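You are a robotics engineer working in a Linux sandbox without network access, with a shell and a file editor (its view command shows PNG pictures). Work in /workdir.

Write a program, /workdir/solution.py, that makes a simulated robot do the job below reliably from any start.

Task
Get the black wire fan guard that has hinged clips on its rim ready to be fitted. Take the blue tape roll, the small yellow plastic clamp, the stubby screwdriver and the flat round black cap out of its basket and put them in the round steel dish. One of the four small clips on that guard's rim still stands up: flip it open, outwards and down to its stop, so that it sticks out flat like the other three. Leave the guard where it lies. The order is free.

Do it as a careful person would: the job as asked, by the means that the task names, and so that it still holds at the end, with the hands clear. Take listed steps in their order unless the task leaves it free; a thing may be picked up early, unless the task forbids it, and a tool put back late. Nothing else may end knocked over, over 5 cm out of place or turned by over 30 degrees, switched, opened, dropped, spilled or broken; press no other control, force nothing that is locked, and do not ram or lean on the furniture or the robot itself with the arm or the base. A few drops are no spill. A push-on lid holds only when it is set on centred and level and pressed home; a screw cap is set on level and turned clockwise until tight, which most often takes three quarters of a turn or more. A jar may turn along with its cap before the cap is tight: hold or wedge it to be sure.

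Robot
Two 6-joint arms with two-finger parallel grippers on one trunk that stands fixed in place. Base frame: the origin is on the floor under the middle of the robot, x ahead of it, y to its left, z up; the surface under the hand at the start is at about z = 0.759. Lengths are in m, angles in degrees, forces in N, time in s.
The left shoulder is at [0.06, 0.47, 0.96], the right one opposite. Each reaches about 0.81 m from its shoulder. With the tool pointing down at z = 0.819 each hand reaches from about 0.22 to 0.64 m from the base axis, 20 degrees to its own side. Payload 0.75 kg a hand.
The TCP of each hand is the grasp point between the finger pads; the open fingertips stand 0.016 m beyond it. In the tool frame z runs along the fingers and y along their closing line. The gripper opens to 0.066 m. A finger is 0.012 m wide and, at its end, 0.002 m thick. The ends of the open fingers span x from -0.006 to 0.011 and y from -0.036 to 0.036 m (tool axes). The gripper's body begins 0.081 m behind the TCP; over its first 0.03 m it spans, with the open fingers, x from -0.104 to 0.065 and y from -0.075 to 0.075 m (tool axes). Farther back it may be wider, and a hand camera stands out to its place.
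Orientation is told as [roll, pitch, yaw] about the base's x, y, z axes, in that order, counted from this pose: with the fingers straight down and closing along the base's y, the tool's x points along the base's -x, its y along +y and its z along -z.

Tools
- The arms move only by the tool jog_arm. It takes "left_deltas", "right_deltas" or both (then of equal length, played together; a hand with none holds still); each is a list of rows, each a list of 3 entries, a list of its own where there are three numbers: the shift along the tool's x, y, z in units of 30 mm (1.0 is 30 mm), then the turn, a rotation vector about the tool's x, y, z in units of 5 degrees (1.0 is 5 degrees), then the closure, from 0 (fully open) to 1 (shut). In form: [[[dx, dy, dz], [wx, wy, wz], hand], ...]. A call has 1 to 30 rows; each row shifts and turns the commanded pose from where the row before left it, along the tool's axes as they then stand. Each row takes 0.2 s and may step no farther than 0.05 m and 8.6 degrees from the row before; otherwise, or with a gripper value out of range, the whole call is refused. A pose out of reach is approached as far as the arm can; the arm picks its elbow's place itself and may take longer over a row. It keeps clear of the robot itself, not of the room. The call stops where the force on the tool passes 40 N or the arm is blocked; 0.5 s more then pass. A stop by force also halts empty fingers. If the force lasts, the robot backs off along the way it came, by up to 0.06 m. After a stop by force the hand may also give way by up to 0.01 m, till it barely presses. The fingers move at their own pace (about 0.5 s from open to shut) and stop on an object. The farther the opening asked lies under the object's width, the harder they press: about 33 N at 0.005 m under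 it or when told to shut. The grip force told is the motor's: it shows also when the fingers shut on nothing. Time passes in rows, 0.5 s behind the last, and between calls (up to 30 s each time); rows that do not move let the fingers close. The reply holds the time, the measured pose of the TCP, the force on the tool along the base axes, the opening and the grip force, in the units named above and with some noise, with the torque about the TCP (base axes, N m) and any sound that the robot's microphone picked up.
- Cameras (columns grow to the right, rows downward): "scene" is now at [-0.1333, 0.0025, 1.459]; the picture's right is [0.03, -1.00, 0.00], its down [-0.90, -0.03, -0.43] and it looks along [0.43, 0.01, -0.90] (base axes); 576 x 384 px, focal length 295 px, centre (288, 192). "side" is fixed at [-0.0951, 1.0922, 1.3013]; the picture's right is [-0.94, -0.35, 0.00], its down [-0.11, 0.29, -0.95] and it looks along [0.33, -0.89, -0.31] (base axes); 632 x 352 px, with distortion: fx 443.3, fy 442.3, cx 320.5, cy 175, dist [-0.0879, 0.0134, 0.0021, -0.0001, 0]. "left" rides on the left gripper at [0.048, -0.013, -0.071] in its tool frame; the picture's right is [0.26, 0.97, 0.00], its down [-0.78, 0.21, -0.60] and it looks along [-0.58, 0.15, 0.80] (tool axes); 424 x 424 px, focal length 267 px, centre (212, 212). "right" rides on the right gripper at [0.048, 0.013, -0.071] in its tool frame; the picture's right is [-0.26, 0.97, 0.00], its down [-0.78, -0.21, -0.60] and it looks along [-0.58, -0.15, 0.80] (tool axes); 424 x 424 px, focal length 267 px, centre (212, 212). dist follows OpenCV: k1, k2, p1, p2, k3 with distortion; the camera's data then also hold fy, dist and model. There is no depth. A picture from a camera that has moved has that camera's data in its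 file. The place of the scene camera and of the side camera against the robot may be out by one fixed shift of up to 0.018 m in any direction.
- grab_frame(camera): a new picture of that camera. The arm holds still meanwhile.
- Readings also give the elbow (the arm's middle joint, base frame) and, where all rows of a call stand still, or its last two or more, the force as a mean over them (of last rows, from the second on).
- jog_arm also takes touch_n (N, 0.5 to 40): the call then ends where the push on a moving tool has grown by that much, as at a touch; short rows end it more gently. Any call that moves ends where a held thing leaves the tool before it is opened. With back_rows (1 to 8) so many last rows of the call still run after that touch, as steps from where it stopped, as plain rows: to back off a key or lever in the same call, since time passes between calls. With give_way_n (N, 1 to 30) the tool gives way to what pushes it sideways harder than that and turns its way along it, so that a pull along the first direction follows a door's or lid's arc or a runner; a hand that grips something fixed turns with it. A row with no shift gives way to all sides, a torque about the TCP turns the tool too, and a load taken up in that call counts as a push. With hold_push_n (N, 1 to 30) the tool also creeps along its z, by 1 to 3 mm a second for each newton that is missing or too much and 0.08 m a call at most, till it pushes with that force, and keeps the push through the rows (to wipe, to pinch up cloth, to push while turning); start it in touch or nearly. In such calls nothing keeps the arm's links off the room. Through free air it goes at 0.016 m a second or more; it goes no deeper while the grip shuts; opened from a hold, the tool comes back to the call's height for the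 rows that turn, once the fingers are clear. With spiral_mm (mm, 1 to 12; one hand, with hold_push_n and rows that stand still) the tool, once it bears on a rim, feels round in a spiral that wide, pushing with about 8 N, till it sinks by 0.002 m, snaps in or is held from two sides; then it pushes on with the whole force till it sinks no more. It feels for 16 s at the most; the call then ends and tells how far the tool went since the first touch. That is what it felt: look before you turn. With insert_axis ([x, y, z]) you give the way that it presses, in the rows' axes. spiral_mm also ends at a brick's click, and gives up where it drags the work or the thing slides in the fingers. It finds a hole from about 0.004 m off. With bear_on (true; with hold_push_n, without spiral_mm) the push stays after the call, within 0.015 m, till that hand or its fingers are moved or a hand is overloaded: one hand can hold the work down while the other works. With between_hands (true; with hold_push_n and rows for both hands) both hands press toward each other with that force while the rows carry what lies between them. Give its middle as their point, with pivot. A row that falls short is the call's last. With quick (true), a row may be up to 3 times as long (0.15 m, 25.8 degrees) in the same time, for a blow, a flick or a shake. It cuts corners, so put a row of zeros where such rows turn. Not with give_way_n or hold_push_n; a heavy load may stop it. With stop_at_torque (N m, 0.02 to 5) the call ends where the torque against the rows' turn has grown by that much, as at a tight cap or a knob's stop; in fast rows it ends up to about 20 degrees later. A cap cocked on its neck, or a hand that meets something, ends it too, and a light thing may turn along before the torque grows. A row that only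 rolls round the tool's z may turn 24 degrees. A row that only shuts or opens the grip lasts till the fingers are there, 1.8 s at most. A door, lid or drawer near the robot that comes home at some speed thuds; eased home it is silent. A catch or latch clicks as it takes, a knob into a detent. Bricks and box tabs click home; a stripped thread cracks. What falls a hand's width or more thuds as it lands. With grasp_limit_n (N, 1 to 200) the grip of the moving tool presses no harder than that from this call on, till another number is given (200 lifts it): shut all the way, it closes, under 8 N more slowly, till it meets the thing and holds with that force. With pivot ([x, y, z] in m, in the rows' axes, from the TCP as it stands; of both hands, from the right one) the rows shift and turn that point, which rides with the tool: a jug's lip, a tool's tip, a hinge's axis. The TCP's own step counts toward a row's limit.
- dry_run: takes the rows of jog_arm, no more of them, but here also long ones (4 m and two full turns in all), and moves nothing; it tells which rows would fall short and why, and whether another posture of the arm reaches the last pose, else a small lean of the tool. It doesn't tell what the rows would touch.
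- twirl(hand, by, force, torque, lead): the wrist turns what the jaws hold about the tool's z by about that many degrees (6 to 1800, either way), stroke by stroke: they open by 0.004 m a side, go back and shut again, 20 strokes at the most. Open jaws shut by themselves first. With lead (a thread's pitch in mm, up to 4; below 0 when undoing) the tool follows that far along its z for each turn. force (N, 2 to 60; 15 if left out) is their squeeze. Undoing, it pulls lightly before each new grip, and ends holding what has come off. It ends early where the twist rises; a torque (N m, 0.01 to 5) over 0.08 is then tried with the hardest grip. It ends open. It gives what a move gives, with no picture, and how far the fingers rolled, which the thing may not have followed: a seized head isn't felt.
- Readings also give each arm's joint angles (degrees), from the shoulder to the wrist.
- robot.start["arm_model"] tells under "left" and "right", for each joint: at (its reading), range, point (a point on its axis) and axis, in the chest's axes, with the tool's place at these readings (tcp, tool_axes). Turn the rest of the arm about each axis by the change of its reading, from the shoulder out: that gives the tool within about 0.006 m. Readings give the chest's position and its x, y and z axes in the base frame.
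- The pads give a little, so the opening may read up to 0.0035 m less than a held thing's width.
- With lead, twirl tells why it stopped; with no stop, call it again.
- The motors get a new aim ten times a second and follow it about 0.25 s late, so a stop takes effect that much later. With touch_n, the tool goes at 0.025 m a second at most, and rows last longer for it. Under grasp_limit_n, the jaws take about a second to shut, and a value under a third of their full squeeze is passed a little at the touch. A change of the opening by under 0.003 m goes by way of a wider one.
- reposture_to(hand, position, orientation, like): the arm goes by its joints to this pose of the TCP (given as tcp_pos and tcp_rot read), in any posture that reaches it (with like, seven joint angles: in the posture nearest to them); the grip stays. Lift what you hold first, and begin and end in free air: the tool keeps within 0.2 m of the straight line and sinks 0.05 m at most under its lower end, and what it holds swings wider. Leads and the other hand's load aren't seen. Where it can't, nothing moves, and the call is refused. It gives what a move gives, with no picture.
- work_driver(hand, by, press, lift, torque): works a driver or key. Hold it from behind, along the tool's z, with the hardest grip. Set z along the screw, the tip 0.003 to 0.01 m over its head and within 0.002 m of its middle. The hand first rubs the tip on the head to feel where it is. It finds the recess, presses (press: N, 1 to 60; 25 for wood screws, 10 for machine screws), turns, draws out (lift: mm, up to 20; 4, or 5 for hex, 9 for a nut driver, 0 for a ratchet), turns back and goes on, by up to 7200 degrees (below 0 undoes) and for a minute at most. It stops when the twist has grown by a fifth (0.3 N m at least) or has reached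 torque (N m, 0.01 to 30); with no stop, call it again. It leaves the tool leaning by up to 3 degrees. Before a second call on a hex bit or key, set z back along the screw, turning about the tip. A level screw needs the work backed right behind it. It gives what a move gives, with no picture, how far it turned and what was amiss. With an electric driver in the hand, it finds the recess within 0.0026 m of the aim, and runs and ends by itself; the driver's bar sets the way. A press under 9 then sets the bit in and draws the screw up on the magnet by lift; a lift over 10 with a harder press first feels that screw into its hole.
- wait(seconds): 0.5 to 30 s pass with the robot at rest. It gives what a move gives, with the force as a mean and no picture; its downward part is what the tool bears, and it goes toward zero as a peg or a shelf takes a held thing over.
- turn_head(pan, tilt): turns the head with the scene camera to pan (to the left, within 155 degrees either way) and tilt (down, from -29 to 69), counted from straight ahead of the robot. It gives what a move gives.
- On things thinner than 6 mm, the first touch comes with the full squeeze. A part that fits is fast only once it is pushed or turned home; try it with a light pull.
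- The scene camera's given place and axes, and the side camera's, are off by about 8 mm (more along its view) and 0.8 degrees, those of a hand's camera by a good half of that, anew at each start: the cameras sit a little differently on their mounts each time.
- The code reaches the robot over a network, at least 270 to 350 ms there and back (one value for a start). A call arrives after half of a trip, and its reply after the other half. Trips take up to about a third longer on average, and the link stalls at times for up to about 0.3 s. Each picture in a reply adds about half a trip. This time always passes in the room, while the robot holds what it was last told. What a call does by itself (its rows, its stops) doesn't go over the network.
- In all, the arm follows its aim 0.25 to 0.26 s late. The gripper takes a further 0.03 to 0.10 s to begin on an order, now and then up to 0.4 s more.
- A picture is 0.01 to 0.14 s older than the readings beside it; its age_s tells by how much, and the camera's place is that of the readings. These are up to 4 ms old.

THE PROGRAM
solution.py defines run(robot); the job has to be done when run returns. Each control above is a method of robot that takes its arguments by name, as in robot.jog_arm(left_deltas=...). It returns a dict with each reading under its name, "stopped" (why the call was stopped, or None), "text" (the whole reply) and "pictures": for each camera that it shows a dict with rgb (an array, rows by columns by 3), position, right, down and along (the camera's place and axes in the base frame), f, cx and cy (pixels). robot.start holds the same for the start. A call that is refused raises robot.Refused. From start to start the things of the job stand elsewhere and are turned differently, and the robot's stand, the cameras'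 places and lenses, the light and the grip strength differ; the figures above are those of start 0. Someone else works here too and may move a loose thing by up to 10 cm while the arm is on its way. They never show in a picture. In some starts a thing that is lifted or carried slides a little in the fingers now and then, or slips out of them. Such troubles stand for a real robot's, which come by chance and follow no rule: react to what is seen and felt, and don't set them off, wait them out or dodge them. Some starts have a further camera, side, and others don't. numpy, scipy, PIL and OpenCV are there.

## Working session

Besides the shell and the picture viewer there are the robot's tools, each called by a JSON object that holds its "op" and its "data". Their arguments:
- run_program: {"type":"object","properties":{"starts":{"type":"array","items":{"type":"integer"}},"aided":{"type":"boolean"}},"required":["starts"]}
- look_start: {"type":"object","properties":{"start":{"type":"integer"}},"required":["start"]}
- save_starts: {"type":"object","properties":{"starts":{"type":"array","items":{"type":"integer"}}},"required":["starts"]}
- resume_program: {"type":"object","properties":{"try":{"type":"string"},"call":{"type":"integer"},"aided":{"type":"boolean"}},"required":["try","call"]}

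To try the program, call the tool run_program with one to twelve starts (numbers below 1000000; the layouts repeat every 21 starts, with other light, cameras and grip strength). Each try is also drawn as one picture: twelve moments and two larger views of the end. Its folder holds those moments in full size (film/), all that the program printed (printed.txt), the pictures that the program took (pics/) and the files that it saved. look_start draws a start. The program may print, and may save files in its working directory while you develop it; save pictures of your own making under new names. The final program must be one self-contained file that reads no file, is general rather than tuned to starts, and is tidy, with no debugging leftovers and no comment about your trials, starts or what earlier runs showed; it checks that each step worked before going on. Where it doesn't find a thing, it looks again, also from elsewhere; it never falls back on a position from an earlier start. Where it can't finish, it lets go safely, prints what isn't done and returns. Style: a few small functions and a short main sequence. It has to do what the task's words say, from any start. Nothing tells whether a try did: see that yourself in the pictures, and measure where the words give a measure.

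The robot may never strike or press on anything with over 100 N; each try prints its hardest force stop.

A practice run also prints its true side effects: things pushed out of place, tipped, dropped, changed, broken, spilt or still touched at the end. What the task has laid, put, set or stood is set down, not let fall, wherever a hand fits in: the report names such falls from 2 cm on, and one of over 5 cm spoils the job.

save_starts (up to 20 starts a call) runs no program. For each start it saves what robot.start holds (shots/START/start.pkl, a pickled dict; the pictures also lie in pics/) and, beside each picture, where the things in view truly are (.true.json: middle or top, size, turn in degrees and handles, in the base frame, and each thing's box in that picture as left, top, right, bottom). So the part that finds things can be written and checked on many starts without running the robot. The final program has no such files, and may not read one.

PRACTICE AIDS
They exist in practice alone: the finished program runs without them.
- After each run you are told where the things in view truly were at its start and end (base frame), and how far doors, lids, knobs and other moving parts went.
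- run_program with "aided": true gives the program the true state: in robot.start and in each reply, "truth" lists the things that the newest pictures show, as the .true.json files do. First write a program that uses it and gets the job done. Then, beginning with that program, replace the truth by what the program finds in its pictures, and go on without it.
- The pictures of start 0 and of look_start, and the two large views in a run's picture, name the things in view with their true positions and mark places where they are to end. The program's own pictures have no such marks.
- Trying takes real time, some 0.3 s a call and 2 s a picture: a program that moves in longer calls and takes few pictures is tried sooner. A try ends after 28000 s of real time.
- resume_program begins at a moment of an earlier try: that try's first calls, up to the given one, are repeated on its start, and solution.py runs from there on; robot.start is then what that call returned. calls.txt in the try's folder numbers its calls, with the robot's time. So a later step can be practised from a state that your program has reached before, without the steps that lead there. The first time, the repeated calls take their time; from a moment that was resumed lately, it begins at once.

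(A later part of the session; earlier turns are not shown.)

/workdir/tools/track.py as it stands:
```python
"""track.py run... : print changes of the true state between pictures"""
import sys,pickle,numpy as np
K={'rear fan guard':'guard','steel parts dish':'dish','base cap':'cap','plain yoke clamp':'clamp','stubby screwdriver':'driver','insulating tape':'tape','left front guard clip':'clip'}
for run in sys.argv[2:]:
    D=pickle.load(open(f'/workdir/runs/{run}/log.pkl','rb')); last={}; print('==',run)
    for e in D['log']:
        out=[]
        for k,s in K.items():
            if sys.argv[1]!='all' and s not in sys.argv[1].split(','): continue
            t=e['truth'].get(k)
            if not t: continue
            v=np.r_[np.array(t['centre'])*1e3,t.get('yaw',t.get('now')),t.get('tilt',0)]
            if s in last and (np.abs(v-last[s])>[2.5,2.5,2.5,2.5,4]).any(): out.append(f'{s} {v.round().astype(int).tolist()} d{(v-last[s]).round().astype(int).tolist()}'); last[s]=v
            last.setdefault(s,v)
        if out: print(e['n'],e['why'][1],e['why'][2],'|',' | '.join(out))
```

{"op": "run_program", "data": {"starts": [1,3,4,5,7,9,10,11,13,14,15,16], "aided": true}}

```text
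start 1: the program ran to its end; ended at 452 s after 243 calls; force stops 0; side effects: none; picture: runs/010_start1/film.png
truly, at the start (base frame, m): base cap middle [0.45, 0.13, 0.768], turned -90.0 degrees; steel parts dish middle [0.38, -0.127, 0.78], turned 98.0 degrees; plain yoke clamp middle [0.37, 0.13, 0.767], turned -45.0 degrees; insulating tape middle [0.36, 0.21, 0.773], turned -90.0 degrees; stubby screwdriver middle [0.44, 0.21, 0.779], turned 0.0 degrees; left front guard clip middle [0.377, 0.049, 0.815], turned to 0.0 degrees (shut 0.0, open 90.0); right back guard clip middle [0.468, 0.311, 0.797], turned to 90.0 degrees (shut 0.0, open 90.0); left back guard clip middle [0.3, 0.272, 0.797], turned to 90.0 degrees (shut 0.0, open 90.0); rear fan guard middle [0.41, 0.18, 0.784], turned 0.0 degrees; right front guard clip middle [0.549, 0.145, 0.797], turned to 90.0 degrees (shut 0.0, open 90.0); worn bearing middle [0.777, 0.342, 0.763], turned -90.0 degrees; front end shield middle [0.79, 0.251, 0.772], turned -38.0 degrees
truly, at the end (base frame, m): base cap middle [0.435, -0.229, 0.777], turned 140.0 degrees; steel parts dish middle [0.412, -0.203, 0.78], turned 107.0 degrees; plain yoke clamp middle [0.382, -0.173, 0.777], turned -136.0 degrees; insulating tape middle [0.401, -0.221, 0.788], turned -122.0 degrees; stubby screwdriver middle [0.41, -0.172, 0.79], turned 172.0 degrees; left front guard clip middle [0.377, 0.041, 0.797], turned to 90.0 degrees (shut 0.0, open 90.0); left back guard clip middle [0.299, 0.27, 0.797], turned to 90.0 degrees (shut 0.0, open 90.0); right back guard clip middle [0.466, 0.311, 0.797], turned to 90.0 degrees (shut 0.0, open 90.0); rear fan guard middle [0.41, 0.18, 0.784], turned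 1.0 degrees; fan propeller middle [0.632, -0.651, 0.778], turned -90.0 degrees
truly, parts that move: left front guard clip turns from 0 (shut) to 90 (open) degrees: 0 at the start, 0 to 90 on the way, 90 at the end; right back guard clip turns from 0 (shut) to 90 (open) degrees: 90 at the start, 90 to 90 on the way, 90 at the end; left back guard clip turns from 0 (shut) to 90 (open) degrees: 90 at the start, 90 to 90 on the way, 90 at the end; right front guard clip turns from 0 (shut) to 90 (open) degrees: 90 at the start, 90 to 90 on the way, 90 at the end; meter switch turns from 0 (shut) to 90 (open) degrees: 0 at the start, 0 to 0 on the way, 0 at the end
Trouble: the dish is not where it was
Done.

start 3: the program ran to its end; ended at 362 s after 204 calls; force stops 0; side effects: none; picture: runs/010_start3/film.png
truly, at the start (base frame, m): base cap middle [0.45, 0.13, 0.768], turned -90.0 degrees; steel parts dish middle [0.417, -0.213, 0.78], turned -43.0 degrees; plain yoke clamp middle [0.37, 0.13, 0.767], turned -45.0 degrees; insulating tape middle [0.36, 0.21, 0.773], turned -90.0 degrees; stubby screwdriver middle [0.44, 0.21, 0.779], turned 0.0 degrees; left front guard clip middle [0.377, 0.049, 0.815], turned to 0.0 degrees (shut 0.0, open 90.0); left back guard clip middle [0.3, 0.272, 0.797], turned to 90.0 degrees (shut 0.0, open 90.0); rear fan guard middle [0.41, 0.18, 0.784], turned 0.0 degrees; right back guard clip middle [0.468, 0.311, 0.797], turned to 90.0 degrees (shut 0.0, open 90.0); right front guard clip middle [0.549, 0.145, 0.797], turned to 90.0 degrees (shut 0.0, open 90.0); long self-tapping screw middle [0.679, 0.16, 0.763], turned -154.0 degrees
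truly, at the end (base frame, m): base cap middle [0.449, -0.231, 0.777], turned 180.0 degrees; steel parts dish middle [0.417, -0.213, 0.78], turned -43.0 degrees; plain yoke clamp middle [0.386, -0.187, 0.776], turned -122.0 degrees; insulating tape middle [0.412, -0.238, 0.788], turned -165.0 degrees; stubby screwdriver middle [0.404, -0.192, 0.79], turned -166.0 degrees; left front guard clip middle [0.372, 0.043, 0.797], turned to 90.0 degrees (shut 0.0, open 90.0); left back guard clip middle [0.301, 0.274, 0.797], turned to 90.0 degrees (shut 0.0, open 90.0); right back guard clip middle [0.469, 0.31, 0.797], turned to 90.0 degrees (shut 0.0, open 90.0); rear fan guard middle [0.409, 0.181, 0.784], turned -1.0 degrees; fan propeller middle [0.632, -0.651, 0.778], turned -90.0 degrees
truly, parts that move: left front guard clip turns from 0 (shut) to 90 (open) degrees: 0 at the start, 0 to 90 on the way, 90 at the end; left back guard clip turns from 0 (shut) to 90 (open) degrees: 90 at the start, 90 to 90 on the way, 90 at the end; right back guard clip turns from 0 (shut) to 90 (open) degrees: 90 at the start, 90 to 90 on the way, 90 at the end; right front guard clip turns from 0 (shut) to 90 (open) degrees: 90 at the start, 90 to 90 on the way, 90 at the end; meter switch turns from 0 (shut) to 90 (open) degrees: 0 at the start, 0 to 0 on the way, 0 at the end
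Done.

start 4: the program ran to its end; ended at 394 s after 212 calls; force stops 0; side effects: none; picture: runs/010_start4/film.png
truly, at the start (base frame, m): base cap middle [0.4, 0.18, 0.768], turned -90.0 degrees; steel parts dish middle [0.29, -0.135, 0.78], turned -178.0 degrees; plain yoke clamp middle [0.32, 0.18, 0.767], turned -45.0 degrees; insulating tape middle [0.31, 0.26, 0.773], turned -90.0 degrees; stubby screwdriver middle [0.39, 0.26, 0.779], turned 0.0 degrees; left front guard clip middle [0.327, 0.099, 0.815], turned to 0.0 degrees (shut 0.0, open 90.0); right back guard clip middle [0.418, 0.361, 0.797], turned to 90.0 degrees (shut 0.0, open 90.0); left back guard clip middle [0.251, 0.322, 0.797], turned to 90.0 degrees (shut 0.0, open 90.0); rear fan guard middle [0.36, 0.23, 0.784], turned 0.0 degrees; right front guard clip middle [0.499, 0.195, 0.797], turned to 90.0 degrees (shut 0.0, open 90.0); long self-tapping screw middle [0.629, 0.209, 0.763], turned -154.0 degrees; worn bearing middle [0.727, 0.392, 0.763], turned -90.0 degrees
truly, at the end (base frame, m): base cap middle [0.323, -0.126, 0.777], turned -91.0 degrees; steel parts dish middle [0.288, -0.133, 0.78], turned -177.0 degrees; plain yoke clamp middle [0.244, -0.139, 0.776], turned -97.0 degrees; insulating tape middle [0.299, -0.153, 0.788], turned -86.0 degrees; stubby screwdriver middle [0.262, -0.126, 0.79], turned -121.0 degrees; left front guard clip middle [0.335, 0.092, 0.797], turned to 90.0 degrees (shut 0.0, open 90.0); right back guard clip middle [0.403, 0.369, 0.797], turned to 90.0 degrees (shut 0.0, open 90.0); left back guard clip middle [0.239, 0.315, 0.797], turned to 90.0 degrees (shut 0.0, open 90.0); rear fan guard middle [0.357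, 0.234, 0.784], turned 5.0 degrees; fan propeller middle [0.582, -0.601, 0.778], turned -90.0 degrees; right front guard clip middle [0.498, 0.211, 0.797], turned to 90.0 degrees (shut 0.0, open 90.0)
truly, parts that move: left front guard clip turns from 0 (shut) to 90 (open) degrees: 0 at the start, 0 to 90 on the way, 90 at the end; right back guard clip turns from 0 (shut) to 90 (open) degrees: 90 at the start, 90 to 90 on the way, 90 at the end; left back guard clip turns from 0 (shut) to 90 (open) degrees: 90 at the start, 90 to 90 on the way, 90 at the end; right front guard clip turns from 0 (shut) to 90 (open) degrees: 90 at the start, 90 to 90 on the way, 90 at the end; meter switch turns from 0 (shut) to 90 (open) degrees: 0 at the start, 0 to 0 on the way, 0 at the end
Trouble: the clip does not lie flat
Done.

start 5: the program ran to its end; ended at 493 s after 253 calls; force stops 0; side effects: none; picture: runs/010_start5/film.png
truly, at the start (base frame, m): base cap middle [0.4, 0.13, 0.768], turned -90.0 degrees; steel parts dish middle [0.425, -0.105, 0.78], turned 167.0 degrees; plain yoke clamp middle [0.32, 0.13, 0.767], turned -45.0 degrees; insulating tape middle [0.31, 0.21, 0.773], turned -90.0 degrees; stubby screwdriver middle [0.39, 0.21, 0.779], turned 0.0 degrees; left front guard clip middle [0.327, 0.049, 0.815], turned to 0.0 degrees (shut 0.0, open 90.0); left back guard clip middle [0.25, 0.272, 0.797], turned to 90.0 degrees (shut 0.0, open 90.0); right back guard clip middle [0.418, 0.311, 0.797], turned to 90.0 degrees (shut 0.0, open 90.0); rear fan guard middle [0.36, 0.18, 0.784], turned 0.0 degrees; right front guard clip middle [0.499, 0.145, 0.797], turned to 90.0 degrees (shut 0.0, open 90.0); long self-tapping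 screw middle [0.629, 0.16, 0.763], turned -154.0 degrees; motor screw middle [0.669, 0.147, 0.763], turned 93.0 degrees
truly, at the end (base frame, m): base cap middle [0.306, -0.02, 0.763], turned -91.0 degrees; steel parts dish middle [0.421, -0.204, 0.78], turned 165.0 degrees; plain yoke clamp middle [0.401, -0.238, 0.776], turned -91.0 degrees; insulating tape middle [0.451, -0.21, 0.782], turned -81.0 degrees; stubby screwdriver middle [0.396, -0.218, 0.79], turned -76.0 degrees; left front guard clip middle [0.324, 0.038, 0.797], turned to 90.0 degrees (shut 0.0, open 90.0); left back guard clip middle [0.253, 0.269, 0.797], turned to 90.0 degrees (shut 0.0, open 90.0); right back guard clip middle [0.421, 0.305, 0.797], turned to 90.0 degrees (shut 0.0, open 90.0); fan propeller middle [0.582, -0.651, 0.778], turned -90.0 degrees; rear fan guard middle [0.361, 0.176, 0.784], turned -1.0 degrees; meter switch middle [0.616, -0.36, 0.782], turned to 0.0 degrees (shut 0.0, open 90.0)
truly, parts that move: left front guard clip turns from 0 (shut) to 90 (open) degrees: 0 at the start, 0 to 90 on the way, 90 at the end; left back guard clip turns from 0 (shut) to 90 (open) degrees: 90 at the start, 90 to 90 on the way, 90 at the end; right back guard clip turns from 0 (shut) to 90 (open) degrees: 90 at the start, 90 to 90 on the way, 90 at the end; right front guard clip turns from 0 (shut) to 90 (open) degrees: 90 at the start, 90 to 90 on the way, 90 at the end; meter switch turns from 0 (shut) to 90 (open) degrees: 0 at the start, 0 to 0 on the way, 0 at the end
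Trouble: the dish is not where it was
Not done: the black cap is not in the dish

start 7: the program ran to its end; ended at 377 s after 202 calls; force stops 0; side effects: none; picture: runs/010_start7/film.png
truly, at the start (base frame, m): base cap middle [0.4, 0.13, 0.768], turned -90.0 degrees; steel parts dish middle [0.343, -0.149, 0.78], turned -112.0 degrees; plain yoke clamp middle [0.32, 0.13, 0.767], turned -45.0 degrees; insulating tape middle [0.31, 0.21, 0.773], turned -90.0 degrees; stubby screwdriver middle [0.39, 0.21, 0.779], turned 0.0 degrees; left front guard clip middle [0.327, 0.049, 0.815], turned to 0.0 degrees (shut 0.0, open 90.0); left back guard clip middle [0.251, 0.272, 0.797], turned to 90.0 degrees (shut 0.0, open 90.0); rear fan guard middle [0.36, 0.18, 0.784], turned 0.0 degrees; right back guard clip middle [0.418, 0.311, 0.797], turned to 90.0 degrees (shut 0.0, open 90.0); right front guard clip middle [0.499, 0.145, 0.797], turned to 90.0 degrees (shut 0.0, open 90.0)
truly, at the end (base frame, m): base cap middle [0.351, -0.118, 0.777], turned -76.0 degrees; steel parts dish middle [0.343, -0.149, 0.78], turned -112.0 degrees; plain yoke clamp middle [0.335, -0.189, 0.776], turned -136.0 degrees; insulating tape middle [0.37, -0.15, 0.788], turned -148.0 degrees; stubby screwdriver middle [0.322, -0.165, 0.79], turned -61.0 degrees; left front guard clip middle [0.328, 0.041, 0.797], turned to 90.0 degrees (shut 0.0, open 90.0); left back guard clip middle [0.248, 0.27, 0.797], turned to 90.0 degrees (shut 0.0, open 90.0); right back guard clip middle [0.415, 0.312, 0.797], turned to 90.0 degrees (shut 0.0, open 90.0); fan propeller middle [0.582, -0.651, 0.778], turned -90.0 degrees; rear fan guard middle [0.36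, 0.181, 0.784], turned 1.0 degrees; meter switch middle [0.616, -0.36, 0.782], turned to 0.0 degrees (shut 0.0, open 90.0)
truly, parts that move: left front guard clip turns from 0 (shut) to 90 (open) degrees: 0 at the start, 0 to 90 on the way, 90 at the end; left back guard clip turns from 0 (shut) to 90 (open) degrees: 90 at the start, 90 to 90 on the way, 90 at the end; right back guard clip turns from 0 (shut) to 90 (open) degrees: 90 at the start, 90 to 90 on the way, 90 at the end; right front guard clip turns from 0 (shut) to 90 (open) degrees: 90 at the start, 90 to 90 on the way, 90 at the end; meter switch turns from 0 (shut) to 90 (open) degrees: 0 at the start, 0 to 0 on the way, 0 at the end
Done.

start 9: the program ran to its end; ended at 449 s after 228 calls; force stops 0; side effects: rear guard was pushed out of place; picture: runs/010_start9/film.png
truly, at the start (base frame, m): base cap middle [0.45, 0.13, 0.768], turned -90.0 degrees; steel parts dish middle [0.471, -0.093, 0.78], turned 120.0 degrees; plain yoke clamp middle [0.37, 0.13, 0.767], turned -45.0 degrees; insulating tape middle [0.36, 0.21, 0.773], turned -90.0 degrees; stubby screwdriver middle [0.44, 0.21, 0.779], turned 0.0 degrees; left front guard clip middle [0.377, 0.049, 0.815], turned to 0.0 degrees (shut 0.0, open 90.0); right back guard clip middle [0.468, 0.311, 0.797], turned to 90.0 degrees (shut 0.0, open 90.0); left back guard clip middle [0.301, 0.272, 0.797], turned to 90.0 degrees (shut 0.0, open 90.0); rear fan guard middle [0.41, 0.18, 0.784], turned 0.0 degrees; right front guard clip middle [0.549, 0.145, 0.797], turned to 90.0 degrees (shut 0.0, open 90.0)
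truly, at the end (base frame, m): base cap middle [0.498, -0.08, 0.777], turned -103.0 degrees; steel parts dish middle [0.471, -0.093, 0.78], turned 120.0 degrees; plain yoke clamp middle [0.435, -0.113, 0.776], turned -94.0 degrees; insulating tape middle [0.488, -0.113, 0.788], turned -44.0 degrees; stubby screwdriver middle [0.445, -0.096, 0.787], turned -94.0 degrees; left front guard clip middle [0.346, -0.008, 0.798], turned to 88.3 degrees (shut 0.0, open 90.0); right back guard clip middle [0.405, 0.271, 0.797], turned to 90.0 degrees (shut 0.0, open 90.0); left back guard clip middle [0.243, 0.212, 0.797], turned to 90.0 degrees (shut 0.0, open 90.0); fan propeller middle [0.632, -0.651, 0.778], turned -90.0 degrees; rear fan guard middle [0.363, 0.134, 0.784], turned 7.0 degrees
truly, parts that move: left front guard clip turns from 0 (shut) to 90 (open) degrees: 0 at the start, 0 to 90 on the way, 88.3 at the end; right back guard clip turns from 0 (shut) to 90 (open) degrees: 90 at the start, 90 to 90 on the way, 90 at the end; left back guard clip turns from 0 (shut) to 90 (open) degrees: 90 at the start, 90 to 90 on the way, 90 at the end; right front guard clip turns from 0 (shut) to 90 (open) degrees: 90 at the start, 90 to 90 on the way, 90 at the end; meter switch turns from 0 (shut) to 90 (open) degrees: 0 at the start, 0 to 0 on the way, 0 at the end
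Trouble: the left arm stopped: stopped in row 14 (left hand): the held thing left the tool; the commanded pose is now the measured one
Trouble: the tape roll is not where it was
Done.

start 10: the program ran to its end; ended at 339 s after 185 calls; force stops 0; side effects: none; picture: runs/010_start10/film.png
truly, at the start (base frame, m): base cap middle [0.45, 0.13, 0.768], turned -90.0 degrees; steel parts dish middle [0.379, -0.132, 0.78], turned -131.0 degrees; plain yoke clamp middle [0.37, 0.13, 0.767], turned -45.0 degrees; insulating tape middle [0.36, 0.21, 0.773], turned -90.0 degrees; stubby screwdriver middle [0.44, 0.21, 0.779], turned 0.0 degrees; left front guard clip middle [0.377, 0.049, 0.815], turned to 0.0 degrees (shut 0.0, open 90.0); left back guard clip middle [0.301, 0.272, 0.797], turned to 90.0 degrees (shut 0.0, open 90.0); right back guard clip middle [0.468, 0.311, 0.797], turned to 90.0 degrees (shut 0.0, open 90.0); rear fan guard middle [0.41, 0.18, 0.784], turned 0.0 degrees; right front guard clip middle [0.549, 0.145, 0.797], turned to 90.0 degrees (shut 0.0, open 90.0)
truly, at the end (base frame, m): base cap middle [0.376, -0.168, 0.777], turned -88.0 degrees; steel parts dish middle [0.379, -0.132, 0.78], turned -131.0 degrees; plain yoke clamp middle [0.379, -0.091, 0.776], turned -76.0 degrees; insulating tape middle [0.355, -0.137, 0.788], turned 160.0 degrees; stubby screwdriver middle [0.393, -0.112, 0.79], turned 120.0 degrees; left front guard clip middle [0.379, 0.039, 0.797], turned to 90.0 degrees (shut 0.0, open 90.0); left back guard clip middle [0.299, 0.268, 0.797], turned to 90.0 degrees (shut 0.0, open 90.0); right back guard clip middle [0.466, 0.31, 0.797], turned to 90.0 degrees (shut 0.0,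 open 90.0); rear fan guard middle [0.411, 0.179, 0.784], turned 1.0 degrees; fan propeller middle [0.632, -0.651, 0.778], turned -90.0 degrees
truly, parts that move: left front guard clip turns from 0 (shut) to 90 (open) degrees: 0 at the start, 0 to 90 on the way, 90 at the end; left back guard clip turns from 0 (shut) to 90 (open) degrees: 90 at the start, 90 to 90 on the way, 90 at the end; right back guard clip turns from 0 (shut) to 90 (open) degrees: 90 at the start, 90 to 90 on the way, 90 at the end; right front guard clip turns from 0 (shut) to 90 (open) degrees: 90 at the start, 90 to 90 on the way, 90 at the end; meter switch turns from 0 (shut) to 90 (open) degrees: 0 at the start, 0 to 0 on the way, 0 at the end
Done.

start 11: the program ran to its end; ended at 363 s after 199 calls; force stops 0; side effects: none; picture: runs/010_start11/film.png
truly, at the start (base frame, m): base cap middle [0.45, 0.13, 0.768], turned -90.0 degrees; steel parts dish middle [0.458, -0.091, 0.78], turned -82.0 degrees; plain yoke clamp middle [0.37, 0.13, 0.767], turned -45.0 degrees; insulating tape middle [0.36, 0.21, 0.773], turned -90.0 degrees; stubby screwdriver middle [0.44, 0.21, 0.779], turned 0.0 degrees; left front guard clip middle [0.377, 0.049, 0.815], turned to 0.0 degrees (shut 0.0, open 90.0); left back guard clip middle [0.301, 0.272, 0.797], turned to 90.0 degrees (shut 0.0, open 90.0); right back guard clip middle [0.468, 0.311, 0.797], turned to 90.0 degrees (shut 0.0, open 90.0); rear fan guard middle [0.41, 0.18, 0.784], turned 0.0 degrees
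truly, at the end (base frame, m): base cap middle [0.489, -0.068, 0.777], turned -135.0 degrees; steel parts dish middle [0.46, -0.089, 0.78], turned -79.0 degrees; plain yoke clamp middle [0.427, -0.111, 0.776], turned -104.0 degrees; insulating tape middle [0.481, -0.107, 0.788], turned -105.0 degrees; stubby screwdriver middle [0.431, -0.09, 0.79], turned -103.0 degrees; left front guard clip middle [0.378, 0.04, 0.797], turned to 90.0 degrees (shut 0.0, open 90.0); left back guard clip middle [0.304, 0.271, 0.797], turned to 90.0 degrees (shut 0.0, open 90.0); right back guard clip middle [0.472, 0.309, 0.797], turned to 90.0 degrees (shut 0.0, open 90.0); rear fan guard middle [0.413, 0.179, 0.784], turned 0.0 degrees; fan propeller middle [0.632, -0.651, 0.778], turned -90.0 degrees
truly, parts that move: left front guard clip turns from 0 (shut) to 90 (open) degrees: 0 at the start, 0 to 90 on the way, 90 at the end; left back guard clip turns from 0 (shut) to 90 (open) degrees: 90 at the start, 90 to 90 on the way, 90 at the end; right back guard clip turns from 0 (shut) to 90 (open) degrees: 90 at the start, 90 to 90 on the way, 90 at the end; right front guard clip turns from 0 (shut) to 90 (open) degrees: 90 at the start, 90 to 90 on the way, 90 at the end; meter switch turns from 0 (shut) to 90 (open) degrees: 0 at the start, 0 to 0 on the way, 0 at the end
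Done.

start 13: the program ran to its end; ended at 311 s after 158 calls; force stops 0; side effects: none; picture: runs/010_start13/film.png
truly, at the start (base frame, m): base cap middle [0.4, 0.18, 0.768], turned -90.0 degrees; steel parts dish middle [0.429, -0.068, 0.78], turned -2.0 degrees; plain yoke clamp middle [0.32, 0.18, 0.767], turned -45.0 degrees; insulating tape middle [0.31, 0.26, 0.773], turned -90.0 degrees; stubby screwdriver middle [0.39, 0.26, 0.779], turned 0.0 degrees; left front guard clip middle [0.327, 0.099, 0.815], turned to 0.0 degrees (shut 0.0, open 90.0); left back guard clip middle [0.251, 0.322, 0.797], turned to 90.0 degrees (shut 0.0, open 90.0); right back guard clip middle [0.418, 0.361, 0.797], turned to 90.0 degrees (shut 0.0, open 90.0); rear fan guard middle [0.36, 0.23, 0.784], turned 0.0 degrees; right front guard clip middle [0.499, 0.195, 0.797], turned to 90.0 degrees (shut 0.0, open 90.0)
truly, at the end (base frame, m): base cap middle [0.452, -0.042, 0.777], turned -149.0 degrees; steel parts dish middle [0.429, -0.067, 0.78], turned -3.0 degrees; plain yoke clamp middle [0.402, -0.096, 0.777], turned -61.0 degrees; insulating tape middle [0.452, -0.08, 0.788], turned -92.0 degrees; stubby screwdriver middle [0.403, -0.063, 0.79], turned -112.0 degrees; left front guard clip middle [0.328, 0.09, 0.797], turned to 90.0 degrees (shut 0.0, open 90.0); left back guard clip middle [0.249, 0.32, 0.797], turned to 90.0 degrees (shut 0.0, open 90.0); fan propeller middle [0.582, -0.601, 0.778], turned -90.0 degrees; rear fan guard middle [0.36, 0.23, 0.784], turned 1.0 degrees; meter switch middle [0.616, -0.31, 0.782], turned to 0.0 degrees (shut 0.0, open 90.0); right front guard clip middle [0.5, 0.198, 0.797],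 turned to 90.0 degrees (shut 0.0, open 90.0)
truly, parts that move: left front guard clip turns from 0 (shut) to 90 (open) degrees: 0 at the start, 0 to 90 on the way, 90 at the end; left back guard clip turns from 0 (shut) to 90 (open) degrees: 90 at the start, 90 to 90 on the way, 90 at the end; right back guard clip turns from 0 (shut) to 90 (open) degrees: 90 at the start, 90 to 90 on the way, 90 at the end; right front guard clip turns from 0 (shut) to 90 (open) degrees: 90 at the start, 90 to 90 on the way, 90 at the end; meter switch turns from 0 (shut) to 90 (open) degrees: 0 at the start, 0 to 0 on the way, 0 at the end
Done.

start 14: the program ran to its end; ended at 451 s after 246 calls; force stops 0; side effects: none; picture: runs/010_start14/film.png
truly, at the start (base frame, m): base cap middle [0.45, 0.13, 0.768], turned -90.0 degrees; steel parts dish middle [0.424, -0.14, 0.78], turned 37.0 degrees; plain yoke clamp middle [0.37, 0.13, 0.767], turned -45.0 degrees; insulating tape middle [0.36, 0.21, 0.773], turned -90.0 degrees; stubby screwdriver middle [0.44, 0.21, 0.779], turned 0.0 degrees; left front guard clip middle [0.377, 0.049, 0.815], turned to 0.0 degrees (shut 0.0, open 90.0); left back guard clip middle [0.3, 0.272, 0.797], turned to 90.0 degrees (shut 0.0, open 90.0); right back guard clip middle [0.468, 0.311, 0.797], turned to 90.0 degrees (shut 0.0, open 90.0); rear fan guard middle [0.41, 0.18, 0.784], turned 0.0 degrees; right front guard clip middle [0.549, 0.145, 0.797], turned to 90.0 degrees (shut 0.0, open 90.0)
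truly, at the end (base frame, m): base cap middle [0.456, -0.229, 0.777], turned 121.0 degrees; steel parts dish middle [0.433, -0.204, 0.78], turned 37.0 degrees; plain yoke clamp middle [0.405, -0.175, 0.776], turned -135.0 degrees; insulating tape middle [0.42, -0.224, 0.788], turned -143.0 degrees; stubby screwdriver middle [0.424, -0.177, 0.79], turned -178.0 degrees; left front guard clip middle [0.377, 0.041, 0.797], turned to 90.0 degrees (shut 0.0, open 90.0); left back guard clip middle [0.3, 0.271, 0.797], turned to 90.0 degrees (shut 0.0, open 90.0); right back guard clip middle [0.467, 0.312, 0.797], turned to 90.0 degrees (shut 0.0, open 90.0); fan propeller middle [0.632, -0.651, 0.778], turned -90.0 degrees; rear fan guard middle [0.41, 0.181, 0.784], turned 1.0 degrees; meter switch middle [0.666, -0.36, 0.782], turned to 0.0 degrees (shut 0.0, open 90.0)
truly, parts that move: left front guard clip turns from 0 (shut) to 90 (open) degrees: 0 at the start, 0 to 90 on the way, 90 at the end; left back guard clip turns from 0 (shut) to 90 (open) degrees: 90 at the start, 90 to 90 on the way, 90 at the end; right back guard clip turns from 0 (shut) to 90 (open) degrees: 90 at the start, 90 to 90 on the way, 90 at the end; right front guard clip turns from 0 (shut) to 90 (open) degrees: 90 at the start, 90 to 90 on the way, 90 at the end; meter switch turns from 0 (shut) to 90 (open) degrees: 0 at the start, 0 to 0 on the way, 0 at the end
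Trouble: the dish is not where it was
Done.

start 15: the program ran to its end; ended at 387 s after 206 calls; force stops 0; side effects: none; picture: runs/010_start15/film.png
truly, at the start (base frame, m): base cap middle [0.45, 0.13, 0.768], turned -90.0 degrees; steel parts dish middle [0.431, -0.13, 0.78], turned -75.0 degrees; plain yoke clamp middle [0.37, 0.13, 0.767], turned -45.0 degrees; insulating tape middle [0.36, 0.21, 0.773], turned -90.0 degrees; stubby screwdriver middle [0.44, 0.21, 0.779], turned 0.0 degrees; left front guard clip middle [0.377, 0.049, 0.815], turned to 0.0 degrees (shut 0.0, open 90.0); rear fan guard middle [0.41, 0.18, 0.784], turned 0.0 degrees; left back guard clip middle [0.301, 0.272, 0.797], turned to 90.0 degrees (shut 0.0, open 90.0); right front guard clip middle [0.549, 0.145, 0.797], turned to 90.0 degrees (shut 0.0, open 90.0); right back guard clip middle [0.468, 0.311, 0.797], turned to 90.0 degrees (shut 0.0, open 90.0)
truly, at the end (base frame, m): base cap middle [0.452, -0.104, 0.777], turned -64.0 degrees; steel parts dish middle [0.431, -0.13, 0.78], turned -75.0 degrees; plain yoke clamp middle [0.409, -0.165, 0.776], turned -109.0 degrees; insulating tape middle [0.455, -0.137, 0.788], turned -108.0 degrees; stubby screwdriver middle [0.408, -0.14, 0.79], turned -89.0 degrees; left front guard clip middle [0.377, 0.041, 0.797], turned to 90.0 degrees (shut 0.0, open 90.0); left back guard clip middle [0.3, 0.271, 0.797], turned to 90.0 degrees (shut 0.0, open 90.0); right back guard clip middle [0.468, 0.311, 0.797], turned to 90.0 degrees (shut 0.0, open 90.0); rear fan guard middle [0.41, 0.18, 0.784], turned 0.0 degrees
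truly, parts that move: left front guard clip turns from 0 (shut) to 90 (open) degrees: 0 at the start, 0 to 90 on the way, 90 at the end; left back guard clip turns from 0 (shut) to 90 (open) degrees: 90 at the start, 90 to 90 on the way, 90 at the end; right front guard clip turns from 0 (shut) to 90 (open) degrees: 90 at the start, 90 to 90 on the way, 90 at the end; right back guard clip turns from 0 (shut) to 90 (open) degrees: 90 at the start, 90 to 90 on the way, 90 at the end; meter switch turns from 0 (shut) to 90 (open) degrees: 0 at the start, 0 to 0 on the way, 0 at the end
Done.

start 16: the program ran to its end; ended at 1146 s after 595 calls; force stops 3, the hardest at 42 N; side effects: none; picture: runs/010_start16/film.png
truly, at the start (base frame, m): base cap middle [0.45, 0.13, 0.768], turned -90.0 degrees; steel parts dish middle [0.393, -0.161, 0.78], turned 166.0 degrees; plain yoke clamp middle [0.37, 0.13, 0.767], turned -45.0 degrees; insulating tape middle [0.36, 0.21, 0.773], turned -90.0 degrees; stubby screwdriver middle [0.44, 0.21, 0.779], turned 0.0 degrees; left front guard clip middle [0.377, 0.049, 0.815], turned to 0.0 degrees (shut 0.0, open 90.0); left back guard clip middle [0.3, 0.272, 0.797], turned to 90.0 degrees (shut 0.0, open 90.0); rear fan guard middle [0.41, 0.18, 0.784], turned 0.0 degrees; right back guard clip middle [0.468, 0.311, 0.797], turned to 90.0 degrees (shut 0.0, open 90.0); right front guard clip middle [0.549, 0.145, 0.797], turned to 90.0 degrees (shut 0.0, open 90.0)
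truly, at the end (base frame, m): base cap middle [0.513, -0.154, 0.777], turned -125.0 degrees; steel parts dish middle [0.499, -0.18, 0.78], turned 173.0 degrees; plain yoke clamp middle [0.473, -0.211, 0.776], turned -71.0 degrees; insulating tape middle [0.517, -0.189, 0.788], turned -86.0 degrees; stubby screwdriver middle [0.347, -0.083, 0.775], turned -58.0 degrees; left front guard clip middle [0.377, 0.041, 0.797], turned to 90.0 degrees (shut 0.0, open 90.0); left back guard clip middle [0.296, 0.269, 0.797], turned to 90.0 degrees (shut 0.0, open 90.0); right back guard clip middle [0.462, 0.313, 0.797], turned to 90.0 degrees (shut 0.0, open 90.0); rear fan guard middle [0.408, 0.181, 0.784], turned 2.0 degrees; fan propeller middle [0.632, -0.651, 0.778], turned -90.0 degrees
truly, parts that move: left front guard clip turns from 0 (shut) to 90 (open) degrees: 0 at the start, 0 to 90 on the way, 90 at the end; left back guard clip turns from 0 (shut) to 90 (open) degrees: 90 at the start, 90 to 90 on the way, 90 at the end; right back guard clip turns from 0 (shut) to 90 (open) degrees: 90 at the start, 90 to 90 on the way, 90 at the end; right front guard clip turns from 0 (shut) to 90 (open) degrees: 90 at the start, 90 to 90 on the way, 90 at the end; meter switch turns from 0 (shut) to 90 (open) degrees: 0 at the start, 0 to 0 on the way, 0 at the end; red mains switch turns from 0 (shut) to 90 (open) degrees: 0 at the start, 0 to 0 on the way, 0 at the end
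Trouble: the dish is not where it was
Trouble: the right arm stopped: stopped in row 5 (right hand): the force on the tool passed its limit at 40 N (the readings are from after the stop); the commanded pose is now the measured one
Trouble: the stubby screwdriver is not where it was
Trouble: the stubby screwdriver is not where it was
Trouble: the stubby screwdriver is not where it was
Trouble: the stubby screwdriver is not where it was
Trouble: the stubby screwdriver is not where it was
Trouble: the stubby screwdriver is not where it was
Trouble: the stubby screwdriver is not where it was
Trouble: the right arm stopped: stopped in row 3 (right hand): the force on the tool passed its limit at 42 N (the readings are from after the stop); the commanded pose is now the measured one
Trouble: the right arm stopped: stopped in row 11 (right hand): the force on the tool passed its limit at 40 N (the readings are from after the stop); the commanded pose is now the measured one
Done.
```

```bash
cd /workdir && export OMP_NUM_THREADS=1 && python3 tools/track.py all 010_start9 010_start5 010_start16 | cut -c1-230; grep -n "STOPPED\|PRINT\|SOUND" runs/010_start{9,5,16}/dev.txt | cut -c1-160
```

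```text
== 010_start9
23 check_clip open_clip | clip [374, 41, 797, 90, 0] d[-3, -8, -18, 90, 0]
46 locate advance | cap [356, -33, 763, -76, 0] d[-94, -163, -5, 14, -2]
57 put advance | cap [497, -74, 827, -102, 0] d[141, -41, 64, -26, 0]
68 overlook inspect_dish | cap [497, -80, 777, -102, 0] d[0, -6, -50, 0, 0]
92 locate advance | clamp [331, -7, 762, -106, 0] d[-39, -137, -5, -61, -3]
103 put advance | clamp [432, -117, 831, -93, 0] d[101, -110, 69, 13, 0]
114 overlook inspect_dish | clamp [436, -112, 776, -92, 0] d[4, 5, -55, 1, 0]
130 attempt run | driver [403, 176, 777, -161, 44] d[-37, -34, -2, -161, 44]
166 locate advance | guard [364, 135, 784, 7, 0] d[-46, -45, 0, 7, 0] | driver [326, -23, 773, 137, 78] d[-77, -199, -4, 298, 34] | tape [323, 81, 775, -43, 5] d[-37, -129, 2, 47, 3] | clip [348, -8, 797, 90, 0] d[-26, -49, 0, 0, 
177 put advance | driver [445, -92, 843, -96, 79] d[119, -69, 70, -233, 1] | tape [326, 86, 773, -41, 2] d[3, 5, -2, 2, -3]
188 overlook inspect_dish | driver [444, -96, 788, -96, 79] d[-1, -4, -55, 0, 0]
217 put advance | tape [484, -113, 841, -45, 1] d[158, -199, 68, -4, -1]
227 overlook inspect_dish | tape [488, -113, 788, -44, 11] d[4, 0, -53, 1, 10]
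== 010_start5
23 check_clip open_clip | guard [360, 177, 784, -1, 0] d[0, -3, 0, -1, 0] | cap [399, 126, 768, -91, 2] d[-1, -4, 0, -1, 0] | clamp [319, 127, 767, -46, 3] d[-1, -3, 0, -1, 0] | driver [391, 206, 779, -1, 0] d[1, -4, 0, -1, 0] | c
46 locate advance | dish [420, -202, 780, 166, 0] d[-5, -97, 0, -1, 0] | cap [306, -18, 763, -91, 0] d[-93, -144, -5, 0, -2] | tape [311, 207, 773, -91, 2] d[1, -3, 0, -1, 0]
57 put advance | cap [448, -91, 830, -151, 1] d[142, -73, 67, -60, 1]
71 attempt run | cap [306, -20, 763, -91, 0] d[-142, 71, -67, 60, -1]
140 locate advance | clamp [375, -27, 762, -76, 0] d[56, -154, -5, -30, -3]
152 put advance | clamp [403, -236, 836, -89, 1] d[28, -209, 74, -13, 1]
164 overlook inspect_dish | clamp [402, -237, 776, -89, 0] d[-1, -1, -60, 0, -1]
187 locate advance | driver [395, -53, 775, -73, 0] d[4, -259, -4, -72, 0]
196 put advance | driver [397, -214, 850, -76, 4] d[2, -161, 75, -3, 4]
208 overlook inspect_dish | driver [396, -219, 790, -76, 1] d[-1, -5, -60, 0, -3]
230 locate advance | tape [399, -28, 768, -123, 0] d[88, -235, -5, -32, -2]
241 put advance | tape [449, -209, 839, -79, 2] d[50, -181, 71, 44, 2]
252 overlook inspect_dish | tape [451, -210, 782, -81, 0] d[2, -1, -57, -2, -2]
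== 010_start16
23 check_clip open_clip | clip [376, 41, 797, 90, 0] d[-1, -8, -18, 90, 0]
46 locate advance | dish [474, -168, 780, 164, 0] d[81, -7, 0, -2, 0] | cap [368, -19, 763, -89, 0] d[-82, -149, -5, 1, -2] | clip [373, 41, 797, 90, 0] d[-3, 0, 0, 0, 0]
58 put advance | cap [414, -185, 825, -29, 1] d[46, -166, 62, 60, 1]
71 attempt run | cap [366, -17, 763, -89, 0] d[-48, 168, -62, -60, -1]
115 put advance | cap [486, -135, 824, -134, 0] d[120, -118, 61, -45, 0]
125 overlook inspect_dish | cap [491, -143, 777, -134, 0] d[5, -8, -47, 0, 0]
150 locate advance | clamp [330, -62, 762, -62, 0] d[-40, -192, -5, -17, -3] | driver [437, 211, 779, 2, 0] d[-3, 1, 0, 2, 0] | tape [357, 209, 773, -88, 2] d[-3, -1, 0, 2, 0] | clip [377, 41, 797, 90, 0] d[4, 0, 0, 0, 0]
163 put advance | clamp [444, -195, 825, -79, 1] d[114, -133, 63, -17, 1]
173 overlook inspect_dish | clamp [444, -194, 776, -80, 0] d[0, 1, -49, -1, -1]
196 locate advance | driver [346, -82, 775, -54, 0] d[-91, -293, -4, -56, 0]
207 put advance | dish [499, -180, 780, 173, 0] d[25, -12, 0, 9, 0] | cap [512, -154, 777, -124, 0] d[21, -11, 0, 10, 0] | clamp [474, -211, 776, -70, 0] d[30, -17, 0, 10, 0] | driver [428, -145, 820, -91, 49] d[82, -63, 45, -37, 
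222 attempt run | driver [347, -83, 775, -58, 0] d[-81, 62, -45, 33, -49]
431 locate advance | tape [440, -41, 768, -65, 0] d[83, -250, -5, 23, -2]
442 put advance | tape [515, -175, 841, -52, 1] d[75, -134, 73, 13, 1]
458 attempt run | tape [441, -42, 768, -67, 0] d[-74, 133, -73, -15, -1]
528 attempt run | tape [443, -39, 768, -65, 0] d[2, 3, 0, 2, 0]
585 put advance | tape [522, -185, 840, -86, 5] d[79, -146, 72, -21, 5]
594 overlook inspect_dish | tape [517, -189, 788, -86, 11] d[-5, -4, -52, 0, 6]
runs/010_start9/dev.txt:156:[125 241s] STOPPED stopped in row 14 (left hand): the held thing left the tool; the commanded pose is now the measured one | time_s:
runs/010_start9/dev.txt:157:[125 241s] PRINT Trouble: the left arm stopped: stopped in row 14 (left hand): the held thing left the tool; the commanded pose is n
runs/010_start9/dev.txt:245:[191 372s] PRINT Trouble: the tape roll is not where it was
runs/010_start9/dev.txt:298:[228 448s] PRINT Done.
runs/010_start5/dev.txt:77:[57 113s] PRINT Trouble: the dish is not where it was
runs/010_start5/dev.txt:315:[253 492s] PRINT Not done: the black cap is not in the dish
runs/010_start16/dev.txt:79:[58 110s] PRINT Trouble: the dish is not where it was
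runs/010_start16/dev.txt:261:[208 389s] STOPPED stopped in row 5 (right hand): the force on the tool passed its limit at 40 N (the readings are from after the s
runs/010_start16/dev.txt:262:[208 389s] PRINT Trouble: the right arm stopped: stopped in row 5 (right hand): the force on the tool passed its limit at 40 N (the
runs/010_start16/dev.txt:312:[243 451s] PRINT Trouble: the stubby screwdriver is not where it was
runs/010_start16/dev.txt:348:[267 496s] PRINT Trouble: the stubby screwdriver is not where it was
runs/010_start16/dev.txt:383:[289 540s] PRINT Trouble: the stubby screwdriver is not where it was
runs/010_start16/dev.txt:415:[309 580s] PRINT Trouble: the stubby screwdriver is not where it was
runs/010_start16/dev.txt:451:[333 625s] PRINT Trouble: the stubby screwdriver is not where it was
runs/010_start16/dev.txt:489:[357 671s] PRINT Trouble: the stubby screwdriver is not where it was
runs/010_start16/dev.txt:539:[393 736s] PRINT Trouble: the stubby screwdriver is not where it was
runs/010_start16/dev.txt:605:[444 834s] STOPPED stopped in row 3 (right hand): the force on the tool passed its limit at 42 N (the readings are from after the s
runs/010_start16/dev.txt:606:[444 834s] PRINT Trouble: the right arm stopped: stopped in row 3 (right hand): the force on the tool passed its limit at 42 N (the
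runs/010_start16/dev.txt:692:[514 978s] STOPPED stopped in row 11 (right hand): the force on the tool passed its limit at 40 N (the readings are from after the 
runs/010_start16/dev.txt:693:[514 978s] PRINT Trouble: the right arm stopped: stopped in row 11 (right hand): the force on the tool passed its limit at 40 N (th
runs/010_start16/dev.txt:796:[595 1146s] PRINT Done.
```

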